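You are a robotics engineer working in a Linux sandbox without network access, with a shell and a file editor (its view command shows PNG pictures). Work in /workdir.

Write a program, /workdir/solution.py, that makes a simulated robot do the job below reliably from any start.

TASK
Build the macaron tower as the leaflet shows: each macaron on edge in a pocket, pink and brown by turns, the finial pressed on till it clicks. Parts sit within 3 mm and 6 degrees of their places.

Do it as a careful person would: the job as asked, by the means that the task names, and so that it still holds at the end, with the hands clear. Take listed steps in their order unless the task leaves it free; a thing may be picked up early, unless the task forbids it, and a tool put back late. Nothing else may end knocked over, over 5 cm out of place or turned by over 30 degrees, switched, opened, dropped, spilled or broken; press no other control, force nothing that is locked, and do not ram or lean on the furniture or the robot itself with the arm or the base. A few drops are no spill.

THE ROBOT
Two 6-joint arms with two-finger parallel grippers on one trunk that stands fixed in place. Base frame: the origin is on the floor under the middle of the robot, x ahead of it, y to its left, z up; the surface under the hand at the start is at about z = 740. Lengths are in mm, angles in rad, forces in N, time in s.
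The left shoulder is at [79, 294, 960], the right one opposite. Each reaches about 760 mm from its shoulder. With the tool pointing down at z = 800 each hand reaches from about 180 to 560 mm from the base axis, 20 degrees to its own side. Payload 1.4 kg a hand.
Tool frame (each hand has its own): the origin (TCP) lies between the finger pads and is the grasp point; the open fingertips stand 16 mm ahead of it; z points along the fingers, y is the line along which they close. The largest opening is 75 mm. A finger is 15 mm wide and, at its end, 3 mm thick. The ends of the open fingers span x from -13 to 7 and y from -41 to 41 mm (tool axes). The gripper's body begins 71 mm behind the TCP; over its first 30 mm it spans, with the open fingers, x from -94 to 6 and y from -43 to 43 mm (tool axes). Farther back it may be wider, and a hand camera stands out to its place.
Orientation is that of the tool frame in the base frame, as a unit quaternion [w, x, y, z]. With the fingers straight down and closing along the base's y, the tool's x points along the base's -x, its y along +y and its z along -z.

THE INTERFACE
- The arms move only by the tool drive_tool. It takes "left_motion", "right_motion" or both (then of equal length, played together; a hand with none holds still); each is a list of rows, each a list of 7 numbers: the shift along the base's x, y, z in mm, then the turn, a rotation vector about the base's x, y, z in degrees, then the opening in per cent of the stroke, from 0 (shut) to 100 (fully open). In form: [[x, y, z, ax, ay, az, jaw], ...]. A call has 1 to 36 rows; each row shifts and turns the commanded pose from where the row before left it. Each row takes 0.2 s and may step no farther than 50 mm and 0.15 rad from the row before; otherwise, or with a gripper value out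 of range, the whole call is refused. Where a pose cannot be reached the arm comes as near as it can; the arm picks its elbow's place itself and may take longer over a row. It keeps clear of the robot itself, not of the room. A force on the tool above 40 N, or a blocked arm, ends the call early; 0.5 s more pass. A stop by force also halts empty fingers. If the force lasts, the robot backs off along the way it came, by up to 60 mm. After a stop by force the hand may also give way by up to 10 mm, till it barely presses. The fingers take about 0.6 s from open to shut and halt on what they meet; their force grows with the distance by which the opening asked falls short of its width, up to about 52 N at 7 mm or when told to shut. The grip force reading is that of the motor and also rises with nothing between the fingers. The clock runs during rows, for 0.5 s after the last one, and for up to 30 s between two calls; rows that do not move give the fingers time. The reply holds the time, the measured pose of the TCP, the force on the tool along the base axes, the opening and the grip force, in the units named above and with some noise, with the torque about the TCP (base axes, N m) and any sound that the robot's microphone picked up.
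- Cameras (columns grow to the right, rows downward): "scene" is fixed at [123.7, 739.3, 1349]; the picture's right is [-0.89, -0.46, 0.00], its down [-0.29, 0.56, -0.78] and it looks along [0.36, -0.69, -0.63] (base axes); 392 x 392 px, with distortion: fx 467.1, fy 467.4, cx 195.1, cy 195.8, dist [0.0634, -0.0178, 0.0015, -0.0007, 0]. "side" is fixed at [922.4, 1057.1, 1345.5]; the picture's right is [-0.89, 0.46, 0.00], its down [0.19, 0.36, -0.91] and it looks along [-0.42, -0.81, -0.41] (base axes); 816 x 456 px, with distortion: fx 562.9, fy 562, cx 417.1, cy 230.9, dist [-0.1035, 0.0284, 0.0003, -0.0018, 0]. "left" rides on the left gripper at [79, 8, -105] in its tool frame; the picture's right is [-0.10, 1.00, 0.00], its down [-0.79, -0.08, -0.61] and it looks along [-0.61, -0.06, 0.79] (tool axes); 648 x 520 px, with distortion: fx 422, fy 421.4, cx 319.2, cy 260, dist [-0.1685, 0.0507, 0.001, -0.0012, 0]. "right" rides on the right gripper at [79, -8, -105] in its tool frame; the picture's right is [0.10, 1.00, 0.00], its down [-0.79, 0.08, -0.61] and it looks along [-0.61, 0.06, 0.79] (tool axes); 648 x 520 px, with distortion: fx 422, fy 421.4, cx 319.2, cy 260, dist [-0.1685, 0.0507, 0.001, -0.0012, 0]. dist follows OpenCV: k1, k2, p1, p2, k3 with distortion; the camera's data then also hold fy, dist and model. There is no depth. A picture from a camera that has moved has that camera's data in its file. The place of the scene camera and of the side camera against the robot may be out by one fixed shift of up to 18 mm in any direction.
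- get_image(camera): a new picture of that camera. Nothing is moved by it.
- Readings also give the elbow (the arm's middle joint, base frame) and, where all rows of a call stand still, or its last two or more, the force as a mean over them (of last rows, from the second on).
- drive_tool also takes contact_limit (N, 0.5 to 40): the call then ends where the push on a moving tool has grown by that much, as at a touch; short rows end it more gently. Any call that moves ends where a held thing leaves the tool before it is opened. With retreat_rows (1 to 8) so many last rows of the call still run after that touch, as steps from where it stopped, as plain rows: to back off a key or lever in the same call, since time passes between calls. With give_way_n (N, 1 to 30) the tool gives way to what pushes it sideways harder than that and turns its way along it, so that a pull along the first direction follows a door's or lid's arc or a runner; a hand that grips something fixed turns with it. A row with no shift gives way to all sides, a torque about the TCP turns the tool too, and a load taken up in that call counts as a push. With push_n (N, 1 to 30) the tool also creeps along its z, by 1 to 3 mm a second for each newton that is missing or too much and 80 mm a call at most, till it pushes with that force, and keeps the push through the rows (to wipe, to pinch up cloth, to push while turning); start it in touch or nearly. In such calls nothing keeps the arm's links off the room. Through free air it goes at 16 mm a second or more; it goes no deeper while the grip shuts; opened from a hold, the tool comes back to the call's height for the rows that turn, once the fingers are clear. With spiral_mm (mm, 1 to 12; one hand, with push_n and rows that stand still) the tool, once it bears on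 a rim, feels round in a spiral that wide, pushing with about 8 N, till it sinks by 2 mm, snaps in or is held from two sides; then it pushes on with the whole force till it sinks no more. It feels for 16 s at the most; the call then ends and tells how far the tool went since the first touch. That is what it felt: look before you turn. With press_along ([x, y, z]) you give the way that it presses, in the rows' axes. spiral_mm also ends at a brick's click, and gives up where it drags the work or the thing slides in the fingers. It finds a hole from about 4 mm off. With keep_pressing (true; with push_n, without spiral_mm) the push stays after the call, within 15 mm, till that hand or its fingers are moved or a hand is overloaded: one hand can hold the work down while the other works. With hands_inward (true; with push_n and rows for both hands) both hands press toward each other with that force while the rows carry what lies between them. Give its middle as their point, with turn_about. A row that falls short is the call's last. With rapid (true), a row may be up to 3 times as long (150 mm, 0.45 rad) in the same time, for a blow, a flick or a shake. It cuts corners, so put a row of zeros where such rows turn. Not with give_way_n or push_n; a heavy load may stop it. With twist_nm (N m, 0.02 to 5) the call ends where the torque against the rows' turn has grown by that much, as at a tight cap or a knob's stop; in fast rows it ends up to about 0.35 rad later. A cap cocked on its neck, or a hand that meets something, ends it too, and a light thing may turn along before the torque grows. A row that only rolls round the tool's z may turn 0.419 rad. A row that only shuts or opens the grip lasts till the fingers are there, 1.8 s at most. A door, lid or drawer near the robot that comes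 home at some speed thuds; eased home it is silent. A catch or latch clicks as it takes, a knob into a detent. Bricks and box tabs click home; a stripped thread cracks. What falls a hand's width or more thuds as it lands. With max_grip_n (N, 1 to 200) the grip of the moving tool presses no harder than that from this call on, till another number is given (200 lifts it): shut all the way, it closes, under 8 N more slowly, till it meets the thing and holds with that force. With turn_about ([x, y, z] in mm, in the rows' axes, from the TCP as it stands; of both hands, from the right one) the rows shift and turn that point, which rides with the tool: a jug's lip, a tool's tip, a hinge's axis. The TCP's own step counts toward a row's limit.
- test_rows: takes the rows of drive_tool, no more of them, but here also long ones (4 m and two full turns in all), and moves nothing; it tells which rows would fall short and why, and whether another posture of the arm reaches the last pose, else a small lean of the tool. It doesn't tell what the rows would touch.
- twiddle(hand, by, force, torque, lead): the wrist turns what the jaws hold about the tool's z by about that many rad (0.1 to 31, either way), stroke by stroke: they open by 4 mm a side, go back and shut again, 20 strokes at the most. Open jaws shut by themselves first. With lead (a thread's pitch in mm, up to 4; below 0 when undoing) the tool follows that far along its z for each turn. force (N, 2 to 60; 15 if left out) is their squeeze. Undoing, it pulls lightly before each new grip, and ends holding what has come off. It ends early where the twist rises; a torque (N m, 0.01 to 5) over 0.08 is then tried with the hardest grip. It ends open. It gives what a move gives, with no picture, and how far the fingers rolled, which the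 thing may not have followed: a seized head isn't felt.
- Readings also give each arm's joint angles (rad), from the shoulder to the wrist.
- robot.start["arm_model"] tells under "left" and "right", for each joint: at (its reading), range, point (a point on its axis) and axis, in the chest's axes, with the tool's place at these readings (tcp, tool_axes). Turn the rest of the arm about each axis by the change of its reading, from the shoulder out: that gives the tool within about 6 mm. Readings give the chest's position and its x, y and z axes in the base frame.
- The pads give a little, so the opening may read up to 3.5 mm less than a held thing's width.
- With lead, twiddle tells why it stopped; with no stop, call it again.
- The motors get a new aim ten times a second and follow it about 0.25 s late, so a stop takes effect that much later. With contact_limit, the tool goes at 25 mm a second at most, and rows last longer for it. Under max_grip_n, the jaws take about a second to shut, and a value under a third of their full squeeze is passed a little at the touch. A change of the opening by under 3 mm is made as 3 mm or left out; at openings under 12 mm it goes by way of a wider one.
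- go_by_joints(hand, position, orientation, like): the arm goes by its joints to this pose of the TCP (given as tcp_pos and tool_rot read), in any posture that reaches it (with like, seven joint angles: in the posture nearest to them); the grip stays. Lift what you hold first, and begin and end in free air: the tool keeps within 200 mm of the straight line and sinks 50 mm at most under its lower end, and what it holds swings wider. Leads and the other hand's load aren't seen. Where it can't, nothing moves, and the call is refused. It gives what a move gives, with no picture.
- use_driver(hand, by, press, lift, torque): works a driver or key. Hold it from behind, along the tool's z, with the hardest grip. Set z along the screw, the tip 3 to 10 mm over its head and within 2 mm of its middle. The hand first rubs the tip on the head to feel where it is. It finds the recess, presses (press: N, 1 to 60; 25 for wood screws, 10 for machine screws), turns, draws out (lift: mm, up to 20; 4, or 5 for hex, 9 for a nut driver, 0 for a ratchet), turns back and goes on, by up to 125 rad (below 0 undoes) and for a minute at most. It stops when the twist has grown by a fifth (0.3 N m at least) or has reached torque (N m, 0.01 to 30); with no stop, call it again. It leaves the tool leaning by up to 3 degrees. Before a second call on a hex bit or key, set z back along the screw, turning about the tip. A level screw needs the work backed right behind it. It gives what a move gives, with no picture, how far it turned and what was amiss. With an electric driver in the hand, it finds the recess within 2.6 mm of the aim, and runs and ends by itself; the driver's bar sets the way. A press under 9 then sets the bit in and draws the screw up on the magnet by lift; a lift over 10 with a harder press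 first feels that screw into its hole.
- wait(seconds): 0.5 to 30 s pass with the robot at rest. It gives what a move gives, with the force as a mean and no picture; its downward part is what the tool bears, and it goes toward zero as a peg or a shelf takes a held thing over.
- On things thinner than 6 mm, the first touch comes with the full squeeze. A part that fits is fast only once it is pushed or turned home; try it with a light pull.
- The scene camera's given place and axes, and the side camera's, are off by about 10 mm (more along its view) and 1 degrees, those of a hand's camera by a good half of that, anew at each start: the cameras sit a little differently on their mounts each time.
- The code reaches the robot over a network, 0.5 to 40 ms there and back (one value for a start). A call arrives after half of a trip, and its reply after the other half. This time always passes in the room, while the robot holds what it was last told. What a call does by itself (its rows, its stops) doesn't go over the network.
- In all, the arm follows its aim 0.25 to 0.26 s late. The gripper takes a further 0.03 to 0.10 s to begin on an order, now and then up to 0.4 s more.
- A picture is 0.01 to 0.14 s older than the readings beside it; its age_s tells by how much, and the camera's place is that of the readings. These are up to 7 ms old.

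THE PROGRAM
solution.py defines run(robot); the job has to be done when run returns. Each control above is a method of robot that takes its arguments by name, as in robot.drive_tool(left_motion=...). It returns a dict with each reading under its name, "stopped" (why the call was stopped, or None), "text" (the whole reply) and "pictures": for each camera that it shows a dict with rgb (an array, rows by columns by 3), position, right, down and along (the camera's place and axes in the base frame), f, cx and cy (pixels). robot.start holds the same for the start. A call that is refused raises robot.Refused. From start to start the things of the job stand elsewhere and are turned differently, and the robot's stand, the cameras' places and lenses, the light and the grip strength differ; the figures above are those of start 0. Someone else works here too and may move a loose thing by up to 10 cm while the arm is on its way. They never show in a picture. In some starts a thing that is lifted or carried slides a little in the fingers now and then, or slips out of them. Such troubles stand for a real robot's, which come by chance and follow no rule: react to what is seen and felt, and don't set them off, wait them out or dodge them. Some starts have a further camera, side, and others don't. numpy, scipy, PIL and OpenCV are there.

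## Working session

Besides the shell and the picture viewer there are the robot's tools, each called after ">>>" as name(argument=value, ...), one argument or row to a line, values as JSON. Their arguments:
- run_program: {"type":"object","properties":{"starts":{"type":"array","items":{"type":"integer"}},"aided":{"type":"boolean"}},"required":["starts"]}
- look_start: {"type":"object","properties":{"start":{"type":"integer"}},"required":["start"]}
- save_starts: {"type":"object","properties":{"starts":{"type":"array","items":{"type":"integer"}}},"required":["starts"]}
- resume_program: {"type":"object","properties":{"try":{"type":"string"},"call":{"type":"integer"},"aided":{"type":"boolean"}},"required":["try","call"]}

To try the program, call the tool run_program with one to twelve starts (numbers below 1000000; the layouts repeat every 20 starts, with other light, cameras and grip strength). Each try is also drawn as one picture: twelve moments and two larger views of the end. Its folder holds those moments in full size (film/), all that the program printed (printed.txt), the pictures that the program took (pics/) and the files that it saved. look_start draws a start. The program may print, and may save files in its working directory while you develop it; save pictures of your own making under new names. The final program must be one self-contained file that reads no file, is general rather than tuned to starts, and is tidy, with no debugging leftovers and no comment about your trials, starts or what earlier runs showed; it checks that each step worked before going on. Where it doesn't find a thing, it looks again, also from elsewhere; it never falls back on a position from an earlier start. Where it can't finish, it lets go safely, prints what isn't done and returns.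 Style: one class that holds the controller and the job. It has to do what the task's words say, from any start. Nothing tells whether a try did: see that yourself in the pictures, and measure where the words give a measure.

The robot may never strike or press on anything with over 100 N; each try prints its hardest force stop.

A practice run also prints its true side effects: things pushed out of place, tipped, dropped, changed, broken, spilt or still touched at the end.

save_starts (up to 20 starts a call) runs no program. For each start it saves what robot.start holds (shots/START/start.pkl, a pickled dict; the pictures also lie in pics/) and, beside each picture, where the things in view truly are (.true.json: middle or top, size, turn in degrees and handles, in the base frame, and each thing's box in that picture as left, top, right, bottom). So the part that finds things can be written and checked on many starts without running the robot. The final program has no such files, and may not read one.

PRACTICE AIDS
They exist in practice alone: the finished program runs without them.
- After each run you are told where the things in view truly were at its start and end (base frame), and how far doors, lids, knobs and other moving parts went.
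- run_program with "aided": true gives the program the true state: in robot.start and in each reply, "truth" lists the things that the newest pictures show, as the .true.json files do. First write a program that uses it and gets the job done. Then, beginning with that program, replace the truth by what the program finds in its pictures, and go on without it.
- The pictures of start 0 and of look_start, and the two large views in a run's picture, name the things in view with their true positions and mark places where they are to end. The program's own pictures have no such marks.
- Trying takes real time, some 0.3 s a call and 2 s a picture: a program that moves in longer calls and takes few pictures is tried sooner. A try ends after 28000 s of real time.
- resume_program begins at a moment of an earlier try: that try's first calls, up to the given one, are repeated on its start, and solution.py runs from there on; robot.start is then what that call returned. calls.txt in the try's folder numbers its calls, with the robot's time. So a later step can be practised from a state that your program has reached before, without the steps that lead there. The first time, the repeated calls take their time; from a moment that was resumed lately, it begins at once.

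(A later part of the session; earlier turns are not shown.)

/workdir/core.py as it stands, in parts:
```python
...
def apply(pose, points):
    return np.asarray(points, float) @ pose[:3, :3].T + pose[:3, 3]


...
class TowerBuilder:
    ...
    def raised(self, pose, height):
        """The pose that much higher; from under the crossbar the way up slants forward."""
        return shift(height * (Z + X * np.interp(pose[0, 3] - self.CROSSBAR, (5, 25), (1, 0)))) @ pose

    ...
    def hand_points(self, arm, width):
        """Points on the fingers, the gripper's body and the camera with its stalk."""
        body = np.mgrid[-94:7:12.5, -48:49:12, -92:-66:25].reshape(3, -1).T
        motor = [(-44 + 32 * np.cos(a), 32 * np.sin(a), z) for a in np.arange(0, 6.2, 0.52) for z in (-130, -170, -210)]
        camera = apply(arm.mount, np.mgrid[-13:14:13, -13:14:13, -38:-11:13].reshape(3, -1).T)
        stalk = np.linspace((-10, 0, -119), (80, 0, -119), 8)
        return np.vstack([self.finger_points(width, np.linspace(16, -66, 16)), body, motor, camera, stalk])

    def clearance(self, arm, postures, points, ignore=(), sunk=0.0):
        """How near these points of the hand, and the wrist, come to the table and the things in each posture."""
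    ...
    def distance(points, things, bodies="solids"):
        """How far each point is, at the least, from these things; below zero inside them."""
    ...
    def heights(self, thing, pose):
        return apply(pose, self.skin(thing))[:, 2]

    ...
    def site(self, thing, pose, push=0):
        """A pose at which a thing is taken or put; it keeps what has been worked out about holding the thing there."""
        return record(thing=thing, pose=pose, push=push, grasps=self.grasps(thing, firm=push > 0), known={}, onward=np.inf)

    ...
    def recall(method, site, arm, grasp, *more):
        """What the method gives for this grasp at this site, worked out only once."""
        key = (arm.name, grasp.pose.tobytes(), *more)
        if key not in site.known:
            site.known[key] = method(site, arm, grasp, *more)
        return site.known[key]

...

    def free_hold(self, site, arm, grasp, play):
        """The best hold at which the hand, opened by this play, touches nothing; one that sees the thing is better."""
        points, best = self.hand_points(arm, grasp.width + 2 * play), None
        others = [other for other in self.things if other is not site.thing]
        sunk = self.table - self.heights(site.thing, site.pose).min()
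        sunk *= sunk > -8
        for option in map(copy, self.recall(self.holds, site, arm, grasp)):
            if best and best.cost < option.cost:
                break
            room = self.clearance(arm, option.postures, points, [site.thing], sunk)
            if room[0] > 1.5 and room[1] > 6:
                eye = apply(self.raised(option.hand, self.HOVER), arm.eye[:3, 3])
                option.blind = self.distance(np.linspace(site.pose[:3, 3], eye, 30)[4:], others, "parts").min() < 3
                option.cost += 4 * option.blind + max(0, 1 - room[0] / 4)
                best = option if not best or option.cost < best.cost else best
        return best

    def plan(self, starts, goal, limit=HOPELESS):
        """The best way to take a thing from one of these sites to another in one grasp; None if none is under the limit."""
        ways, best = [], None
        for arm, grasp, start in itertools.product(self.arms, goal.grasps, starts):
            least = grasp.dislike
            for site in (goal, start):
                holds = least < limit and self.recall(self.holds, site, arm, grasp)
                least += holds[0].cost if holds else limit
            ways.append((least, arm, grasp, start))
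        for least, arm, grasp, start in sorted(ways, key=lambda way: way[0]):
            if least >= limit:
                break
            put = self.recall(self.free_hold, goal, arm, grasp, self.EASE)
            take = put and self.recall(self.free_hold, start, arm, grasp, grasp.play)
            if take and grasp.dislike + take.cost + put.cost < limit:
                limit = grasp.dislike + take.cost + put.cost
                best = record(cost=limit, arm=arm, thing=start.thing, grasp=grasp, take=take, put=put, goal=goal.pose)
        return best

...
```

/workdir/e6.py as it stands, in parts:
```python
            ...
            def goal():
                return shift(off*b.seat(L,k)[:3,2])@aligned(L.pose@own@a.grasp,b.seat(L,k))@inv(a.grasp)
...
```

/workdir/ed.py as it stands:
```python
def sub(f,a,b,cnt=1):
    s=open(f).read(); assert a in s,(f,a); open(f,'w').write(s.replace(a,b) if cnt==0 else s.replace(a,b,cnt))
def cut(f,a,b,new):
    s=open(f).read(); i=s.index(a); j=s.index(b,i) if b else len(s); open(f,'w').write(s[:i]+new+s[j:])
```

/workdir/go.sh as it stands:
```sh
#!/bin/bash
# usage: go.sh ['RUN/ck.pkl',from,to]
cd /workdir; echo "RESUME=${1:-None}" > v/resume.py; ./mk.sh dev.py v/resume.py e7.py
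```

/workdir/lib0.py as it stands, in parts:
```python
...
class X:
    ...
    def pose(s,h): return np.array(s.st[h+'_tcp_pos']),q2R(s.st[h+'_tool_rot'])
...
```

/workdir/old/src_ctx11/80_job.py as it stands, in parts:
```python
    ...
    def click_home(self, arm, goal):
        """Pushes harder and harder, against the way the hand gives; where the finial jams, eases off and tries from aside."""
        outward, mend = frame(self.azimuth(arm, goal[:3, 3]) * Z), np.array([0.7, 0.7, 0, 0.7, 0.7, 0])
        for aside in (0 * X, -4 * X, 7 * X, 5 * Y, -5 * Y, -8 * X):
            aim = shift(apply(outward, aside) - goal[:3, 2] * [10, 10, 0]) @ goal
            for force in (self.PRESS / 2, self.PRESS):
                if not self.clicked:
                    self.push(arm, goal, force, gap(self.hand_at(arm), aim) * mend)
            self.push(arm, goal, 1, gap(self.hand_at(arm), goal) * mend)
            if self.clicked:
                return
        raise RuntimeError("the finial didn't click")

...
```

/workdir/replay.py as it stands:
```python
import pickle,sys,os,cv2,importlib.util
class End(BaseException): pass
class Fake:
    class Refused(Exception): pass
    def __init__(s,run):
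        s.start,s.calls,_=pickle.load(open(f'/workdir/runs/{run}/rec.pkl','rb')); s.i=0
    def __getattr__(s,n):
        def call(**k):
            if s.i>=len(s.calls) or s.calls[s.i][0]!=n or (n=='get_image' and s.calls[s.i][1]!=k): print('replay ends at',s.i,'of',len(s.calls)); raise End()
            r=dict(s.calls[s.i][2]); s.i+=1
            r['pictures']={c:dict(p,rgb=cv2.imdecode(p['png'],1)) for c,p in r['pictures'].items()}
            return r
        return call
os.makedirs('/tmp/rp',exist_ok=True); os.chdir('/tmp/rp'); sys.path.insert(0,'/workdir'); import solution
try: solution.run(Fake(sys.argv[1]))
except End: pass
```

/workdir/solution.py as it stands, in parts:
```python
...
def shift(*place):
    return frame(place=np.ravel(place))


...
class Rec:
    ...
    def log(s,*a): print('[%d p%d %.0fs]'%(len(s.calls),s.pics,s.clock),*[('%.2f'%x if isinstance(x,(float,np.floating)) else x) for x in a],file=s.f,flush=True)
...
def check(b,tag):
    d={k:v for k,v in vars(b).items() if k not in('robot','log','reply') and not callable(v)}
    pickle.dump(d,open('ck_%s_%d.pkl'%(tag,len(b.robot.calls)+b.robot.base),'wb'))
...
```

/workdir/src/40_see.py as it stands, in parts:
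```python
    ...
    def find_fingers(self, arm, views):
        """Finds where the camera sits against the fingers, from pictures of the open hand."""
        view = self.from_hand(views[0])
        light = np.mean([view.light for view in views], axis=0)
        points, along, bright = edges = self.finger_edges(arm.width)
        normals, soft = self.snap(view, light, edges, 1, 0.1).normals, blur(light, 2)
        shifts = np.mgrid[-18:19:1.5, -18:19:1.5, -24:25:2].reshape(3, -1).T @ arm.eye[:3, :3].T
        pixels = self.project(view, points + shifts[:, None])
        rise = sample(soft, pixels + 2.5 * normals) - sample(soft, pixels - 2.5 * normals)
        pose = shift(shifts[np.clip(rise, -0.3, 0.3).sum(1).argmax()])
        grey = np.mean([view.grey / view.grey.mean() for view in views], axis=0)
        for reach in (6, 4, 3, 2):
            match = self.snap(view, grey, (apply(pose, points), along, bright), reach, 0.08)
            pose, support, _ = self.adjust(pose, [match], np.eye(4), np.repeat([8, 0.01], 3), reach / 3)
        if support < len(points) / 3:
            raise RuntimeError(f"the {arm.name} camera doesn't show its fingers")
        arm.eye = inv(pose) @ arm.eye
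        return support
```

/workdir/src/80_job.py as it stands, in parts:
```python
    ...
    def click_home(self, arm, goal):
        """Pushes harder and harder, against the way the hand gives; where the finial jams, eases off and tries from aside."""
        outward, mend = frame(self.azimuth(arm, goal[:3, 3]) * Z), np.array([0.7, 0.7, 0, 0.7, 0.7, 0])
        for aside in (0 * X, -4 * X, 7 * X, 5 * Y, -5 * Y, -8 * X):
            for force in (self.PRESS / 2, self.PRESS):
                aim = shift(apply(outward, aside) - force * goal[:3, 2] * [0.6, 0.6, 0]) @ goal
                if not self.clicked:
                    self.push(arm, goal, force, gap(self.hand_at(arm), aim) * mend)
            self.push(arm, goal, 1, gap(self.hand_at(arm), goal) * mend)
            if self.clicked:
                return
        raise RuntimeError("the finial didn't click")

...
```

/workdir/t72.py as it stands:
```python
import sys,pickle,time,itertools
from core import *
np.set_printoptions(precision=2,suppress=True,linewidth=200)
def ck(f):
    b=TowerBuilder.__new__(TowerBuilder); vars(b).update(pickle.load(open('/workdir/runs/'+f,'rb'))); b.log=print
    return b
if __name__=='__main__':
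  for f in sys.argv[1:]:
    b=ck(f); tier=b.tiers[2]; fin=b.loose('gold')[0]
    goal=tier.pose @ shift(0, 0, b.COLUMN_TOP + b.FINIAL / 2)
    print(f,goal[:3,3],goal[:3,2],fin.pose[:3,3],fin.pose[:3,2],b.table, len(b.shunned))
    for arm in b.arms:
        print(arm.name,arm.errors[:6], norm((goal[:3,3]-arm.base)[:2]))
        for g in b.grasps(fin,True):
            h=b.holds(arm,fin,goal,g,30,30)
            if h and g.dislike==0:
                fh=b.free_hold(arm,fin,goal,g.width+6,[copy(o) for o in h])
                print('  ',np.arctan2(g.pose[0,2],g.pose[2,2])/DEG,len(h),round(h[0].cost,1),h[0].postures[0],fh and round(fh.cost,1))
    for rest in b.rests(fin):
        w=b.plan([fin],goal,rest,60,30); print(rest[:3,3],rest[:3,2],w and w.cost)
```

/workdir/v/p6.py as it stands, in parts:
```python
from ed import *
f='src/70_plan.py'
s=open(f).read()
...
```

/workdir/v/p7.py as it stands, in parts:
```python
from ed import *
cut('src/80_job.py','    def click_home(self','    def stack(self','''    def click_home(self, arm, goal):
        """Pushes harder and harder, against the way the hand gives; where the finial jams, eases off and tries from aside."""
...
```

```bash
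cd /workdir; export OMP_NUM_THREADS=1; cat t77.py; cp core.py v/core_old.py; python3 - <<'E'
import sys; sys.path.insert(0,'/workdir')
from ed import *
cut('src/70_plan.py','    def free_hold(','    def plan(','''    def free_hold(self, site, arm, grasp, play):
        """The best hold at which the hand, opened by this play, touches nothing; one that sees the thing is better.

        Beside the tower the hand isn't steered by it, and so had better keep well away.
        """
        points, best = self.hand_points(arm, grasp.width + 2 * play), None
        others = [other for other in self.things if other is not site.thing]
        sunk = self.table - self.heights(site.thing, site.pose).min()
        sunk *= sunk > -8
        beside = norm((site.pose - self.tiers[0].pose)[:2, 3]) > self.tiers[0].rim and site.thing not in self.tower
        for option in map(copy, self.recall(self.holds, site, arm, grasp)):
            if best and best.cost < option.cost:
                break
            room = self.clearance(arm, option.postures, points, [site.thing], sunk)
            if room[0] > 1.5 and room[1] > 6:
                hover = self.raised(option.hand, self.HOVER)
                sight = np.linspace(site.pose[:3, 3], apply(hover, arm.eye[:3, 3]), 30)[4:]
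                option.blind = self.distance(sight, others, "parts").min() < 3
                away = self.distance(np.vstack([apply(option.hand, points), apply(hover, points)]), self.tower).min()
                option.cost += 4 * option.blind + max(0, 1 - room[0] / 4) + beside * max(0, (25 - away) / 6) ** 2
                best = option if not best or option.cost < best.cost else best
        return best

''')
E
./go.sh; ls runs/039*/ck_centre* runs/034*/ck_centre* | wc -l
```

```text
from t74 import *
for f in sys.argv[1:]:
    b=fix(ck(f)); out=[]; t=time.time(); b.log=lambda *a:0
    def reloc(w): out.append(w.thing.name[0]+desc(w)+'>%d,%d'%tuple(w.goal[:2,3])); w.thing.pose=w.goal
    def stand(w,tier): out.append(w.thing.name[0]+'%s%d'%(w.arm.name[0].upper(),w.cost)); w.thing.pose=w.goal; b.tower.append(w.thing)
    b.relocate=reloc; b.stand=stand; b.inspect=lambda tier:True
    try:
        for k,tier in enumerate(b.tiers):
            if k:
                below=b.tiers[k-1]; goal=below.pose@shift(0,0,b.COLUMN_TOP+tier.base)
                for n in range(4):
                    w=b.route([tier],goal,b.FEEL)
                    if w: break
                out.append('T'+desc(w)); tier.pose=spun_like(goal,w.put.hand@w.grasp.pose,tier.notch); b.tower.append(tier)
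            for n in range(20):
                if b.fill(tier): break
    except RuntimeError as e: out.append('FAIL '+str(e))
    print(f.split('/')[0],*out,'%.0fs'%(time.time()-t),flush=True)
24
```

```bash
cd /workdir; export OMP_NUM_THREADS=1; cat t74.py; sed -i "s/out.append(w.thing.name\[0\]+'%s%d'%(w.arm.name\[0\].upper(),w.cost))/aw=b.distance(apply(w.take.hand,b.hand_points(w.arm,w.grasp.width+10)),b.tower).min(); out.append(w.thing.name[0]+'%s%d'%(w.arm.name[0].upper(),w.cost)+('(%d)'%aw if aw<25 else ''))/" t77.py; (timeout 560 python3 t77.py $(ls runs/039*/ck_centre*|sed s,runs/,,) > v/p1.txt 2>&1 &  timeout 560 python3 t77.py $(ls runs/034*/ck_centre*|sed s,runs/,,) > v/p2.txt 2>&1; wait); cat v/p1.txt v/p2.txt
```

```text
from t72 import *
import glob
def fix(b):
    for t in b.trays:
        if not hasattr(t,'slot'): t.slot=t.pose@lying(24.5*Z,0)
    if hasattr(b,'detour') and hasattr(b,'site'):
        front=min(t.pose[0,3] for t in b.trays)
        b.area=cv2.convexHull(np.float32(list(b.area.reshape(-1,2))+[(front,t.pose[1,3]) for t in b.trays]))
    return b
def desc(w): return '%s%.1f(%d,%d)'%(w.arm.name[0].upper(),w.cost,*[int(np.arccos(-h.hand[2,2])/DEG) for h in (w.take,w.put)])
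if __name__=='__main__':
  for f in sys.argv[1:]:
    b=fix(ck(f)); tier=b.tiers[2]; fin=b.loose('gold')[0]; out=[]
    goal=tier.pose @ shift(0, 0, b.COLUMN_TOP + b.FINIAL / 2); t=time.time()
    def reloc(w): out.append(desc(w)+'>%d,%d%s'%(*w.goal[:2,3],'^' if abs(w.goal[2,2])>.9 else '_')); w.thing.pose=w.goal
    b.relocate=reloc; p=fin.pose[:2,3].round()
    try:
        for k in range(6):
            w=b.route([fin],goal,30)
            if w: out.append(desc(w)); break
    except RuntimeError as e: out.append('FAIL')
    print(f.split('/')[0],goal[:2,3].round(),p,*out,'%.0fs'%(time.time()-t),flush=True)
039_start72 pL3 pL3 pL4 pL6 bL0 bL0 bL3 bL5 TL0.0(0,0) gL0 gL1(24) gR2 gL3 gR7 gR7 TR2.0(7,7) yL3 yR1 yR0 30s
039_start73 bR0 bR2 bL2 bL5 pR0 pR1 pL0 pL0 TL2.3(7,7) gR0 gR0 gR0 gR0 gR0 gR0 sR12.0(37,37)>510,-210 TR0.2(0,0) yR0 yR0 yR0 27s
039_start74 bL1 bL0 pL0 pL7 pL3 pL3 bL0 bL3 TL0.0(0,0) gR0 gR0 gR1 gR3 gR3 gR3 TR0.1(0,0) yR0 yR0 yR0 27s
039_start75 bL0 pL0 bL0 bL0 bL0 pL0 pL0 pL0 TL0.4(0,0) gL1 gR3 gR1 gR1 gR0 gR5 TR4.4(15,14) yR4 yR3 yR0 21s
039_start76 bL0 bL0 bL0 bL5(21) pL0 pL0 pL0 pL0 TL0.1(0,0) gL0 gL0 gL0 gL0 gL0 gL1 TL5.5(15,15) yL2(19) yL3 yL3 19s
039_start77 pR3 bL2 bL7 bL5 bL5(21) pL0 pL0 pL0 TL2.2(7,7) gL1 gL3 gR2 gR0 gR0 gR0 TR4.0(15,14) yR3.6(0,14)>280,70 yR1 yL1 yR1 28s
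039_start78 pL0 bL0 bL0 bL0 bL0 pL0 pL0 pL0 TL0.0(0,0) gR0 gR0 gR0 gR0 gR0 gR0 TR2.5(7,7) yR0 yR0 yR0 22s
039_start79 bL9 pL4 bL4 bL4 bL5 pL4 pL0 pL5 TL4.9(15,15) gR6 gR1 gR1 gR0 gR0 gR0 TR10.8(30,30) yR10 yR0 yR0 33s
039_start82 pL1 bL1 bL1 pL0 bL0 bL5 pL0 pL0 TL3.8(7,7) gR2 gR2 gR1 gR1 gR0 gR5 sR12.2(37,37)>440,-410 TR3.7(15,14) yR2 yR2 yR1(23) 27s
039_start83 bL0 pL0 pL0 pL0 pL0 bL0 bL0 bL5 TL0.2(0,0) gL1(20) gL3(23) gR2 gR1 gR0 gR1 TR9.2(30,29) yR5 yR2 yR3 28s
039_start86 pR5 bL4 bL3 pL0 pL0 pL3(22) bL0 bL1 TL1.7(7,7) gR3 gR1 gR0 gR0 gR0 gR0 sR10.9(37,37)>500,-500 TR2.2(15,15) yR9 yR0 yR0 27s
039_start88 bL0 bL0 bL5 bL5 pL0 pL0 pL0 pL0 TL0.7(0,0) gL0(21) gL2(24) gR3 gR1 gR0 gR0 TR9.3(30,29) yR3 yR1 yR1 30s
034_start60 bL0 pL0 bL0 bL0 bL3 pL0 pL0 pL3 TL2.7(7,7) gR1 gL1 gR0 gR0 gR0 gR1 TR2.3(7,7) yR1 yR1 yR1 18s
034_start61 bR5(15) bL2 bL2 bL5 pR1 pR4 pL0 pL0 TL5.5(22,22) gR1 gR0 gR0 gR0 gR0 gR5 sR23.0(52,52)>570,-180 TR2.7(7,7) yR0 yR0 yR5 24s
034_start62 bL3 pL6 bL1 bL1 pL0 bL0 pL0 pL0 TL4.5(15,14) gR2 gR2 gR1 gR1 gR0 gR5 sR12.2(37,37)>380,-420 TR3.7(15,15) yR2 yR2 yR1 23s
034_start63 bL1 pL1 pL0 bL0 bL0 bL0 pL0 pL0 TL0.3(0,0) gL1 gL3 gR3 gR2 gR1 gR1 TR9.6(30,29) yR0.8(0,14)>353,-75 yL4 yR4 yR4 23s
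034_start64 bR3 bL5 pR1 pL1 pL1 bL0 bL0 pL0 TL6.1(15,14) gR0 gR0 gR0 gR0 gR0 gR0 TR5.0(15,15) yR1 yR0 yR0 17s
034_start65 pL1 pL1 bR0 bL0 bL0 bL0 pL0 pL0 TL0.1(0,0) gR0 gR0 gR0 gR0 gR0 gR0 TR7.1(22,22) yR0 yR0 yR0 19s
034_start66 bL9 pL4 pL3 bL1 bL1 bL3(22) pL0 pL0 TL1.6(7,7) gR6 gR1 gR1 gR0 gR0 gR0 sR11.1(37,37)>500,-500 TR2.2(15,14) yR10 yR0 yR0 30s
034_start67 pL0 pL0 bL0 pL0 pL0 bL0 bL0 bL6.0(12,12)>460,230 bL14.8(49,40)>460,230 bL0 TL0.3(0,0) gL3 gR1 gR1 gR0 gR0 gR0 TR11.0(30,29) yR1 yR1 yR0 75s
034_start68 bL0 bL0 bL0 bL0 pL0 pL0 pL0(24) pL0 TL0.7(0,0) gL0 gL1 gR3 gR1 gR0 gR0 TR9.3(30,29) yR3 yR2 yR1 29s
034_start69 pL3 pL7 bL2 bL2 pL0 bL0 bL5 pL0 TL5.6(15,14) gR6 gR1 gR1 gR0 gR0 gR0 TR5.4(15,15) yR1 yR1 yR0 20s
034_start70 bR2 bL2 pR1 pR2 bL0 bL3 pL0 pL0 TL1.5(7,7) gR0 gR0 gR0 gR0 gR0 gR0 TR2.2(7,7) yR0 yR0 yR0 20s
034_start71 pL2.7(4,3)>430,140 bL0 bL0 bL0 bL0 pL0 pL3 pL3 pL3 TL0.0(0,0) gR0 gR0 gR0 gR0 gR0 gR0 TR0.5(7,6) yR0 yR0 yR0 33s
```

```bash
cd /workdir; export OMP_NUM_THREADS=1; mkdir -p /tmp/oldc; cp v/core_old.py /tmp/oldc/core.py; cp t72.py t74.py t77.py /tmp/oldc/; (cd /tmp/oldc; timeout 560 python3 t77.py 034_start67/ck_centre_*.pkl 2>/dev/null; timeout 500 python3 t77.py $(cd /workdir/runs; ls 034_start{67,63,71}/ck_centre* 039_start77/ck_centre*) > /workdir/v/p1.txt 2>&1) &  timeout 560 python3 t74.py $(ls runs/03[49]*/ck_small*|sed s,runs/,,) > v/p2.txt 2>&1; wait; cat v/p1.txt v/p2.txt
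```

```text
034_start63 bL1 pL1 pL0 bL0 bL0 bL0 pL0 pL0 TL0.3(0,0) gL1 gL2(9) gL2(16) gR3 gR1 gR0 TR9.6(30,29) yR0.1(0,0)>353,-75 yL1(6) yR0.1(0,0)>353,-75 yL0(6) yR4(12) 25s
034_start67 pL0 pL0 bL0 pL0 pL0 bL0 bL0 bL6.0(12,12)>460,230 bL14.8(49,40)>460,230 bL0 TL0.3(0,0) gL1(15) gR1 gR1 gR0 gR0 gR0 TR11.0(30,29) yR1 yR1(5) yR0 70s
034_start71 pL2.7(4,3)>230,100 bL0 bL0 bL0 bL0 pL0(14) pL3 pL3 pL3 TL0.0(0,0) gR0(6) gR0 gR0 gR0 gR0 gR0 TR0.5(7,6) yR0 yR0 yR0(13) 32s
039_start77 pR3 bL2 bL7 bL5(19) bL5 pL0 pL0 pL0 TL2.2(7,7) gL1 gL2(16) gR2 gR0 gR0 gR0 TR4.0(15,14) yR0.1(0,0)>320,-60 yR1 yL1(7) yR1(7) 27s
034_start60 [384.  33.] [ 379. -359.] R3.8(0,0)>460,-350_ R11.7(45,45)>460,-350^ R9.0(22,22) 137s
034_start61 [417. -84.] [ 574. -302.] R5.1(4,7)>520,-210_ R11.8(45,45)>450,-220^ R7.0(7,8) 57s
034_start62 [433.  26.] [ 623. -389.] R7.1(16,14)>450,-400_ R5.8(14,14)>360,140_ L11.8(45,45)>540,270^ L8.5(22,21) 152s
034_start63 [432.  91.] [ 462. -293.] R1.7(7,7)>460,-340_ R16.7(37,52)>350,200^ L8.9(7,7) 129s
```

```bash
cd /workdir; export OMP_NUM_THREADS=1; python3 - <<'E'
import sys; sys.path.insert(0,'/workdir')
from ed import *
sub('src/80_job.py','''            for force in (self.PRESS / 2, self.PRESS):
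                aim = shift(apply(outward, aside) - force * goal[:3, 2] * [0.6, 0.6, 0]) @ goal
                if not self.clicked:
''','''            aim = shift(apply(outward, aside) - goal[:3, 2] * [10, 10, 0]) @ goal
            for force in (self.PRESS / 2, self.PRESS):
                if not self.clicked:
''')
sub('src/40_see.py','''        arm.eye = inv(pose) @ arm.eye
        return support
''','''        arm.eye = inv(pose) @ arm.eye
''')
E
cat > fin.sh <<'E'
#!/bin/bash
# builds the final solution.py (no logging)
cd /workdir; cat src/*.py | grep -v '^ *self\.log(\|^ *check(self' > solution.py
python3 -c "import ast;ast.parse(open('solution.py').read())"; grep -n "\.log(\"\|check(\|pickle\|open(" solution.py; wc -l solution.py
E
chmod +x fin.sh; ./fin.sh; python3 -m pyflakes solution.py 2>&1 | head -3; awk 'length>140' solution.py | wc -l; awk 'length>130' solution.py | wc -l;  awk 'length>120' solution.py | wc -l; ./go.sh; time python3 replay.py 039_start74; tail -3 /tmp/rp/log.txt
```

```text
1633 solution.py
python3.13: No module named pyflakes
4
15
74
replay ends at 264 of 515
[263 p64 475s] refit green macaron 47 0.98 [-1.4   5.93  3.5  -0.07 -0.46 -0.34]
[263 p64 475s] TROUBLE the right hand is too far off its work
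[263 p64 475s] WAY right green macaron [ 258.69 -306.54  765.86] 0.49 22.00 [ 0.2   0.13  2.63  0.29  1.6  -1.3 ] [ 0.96  0.49  1.67  0.78  1.52 -0.46] False False
real	1m11.241s
user	1m9.613s
sys	0m0.695s
```

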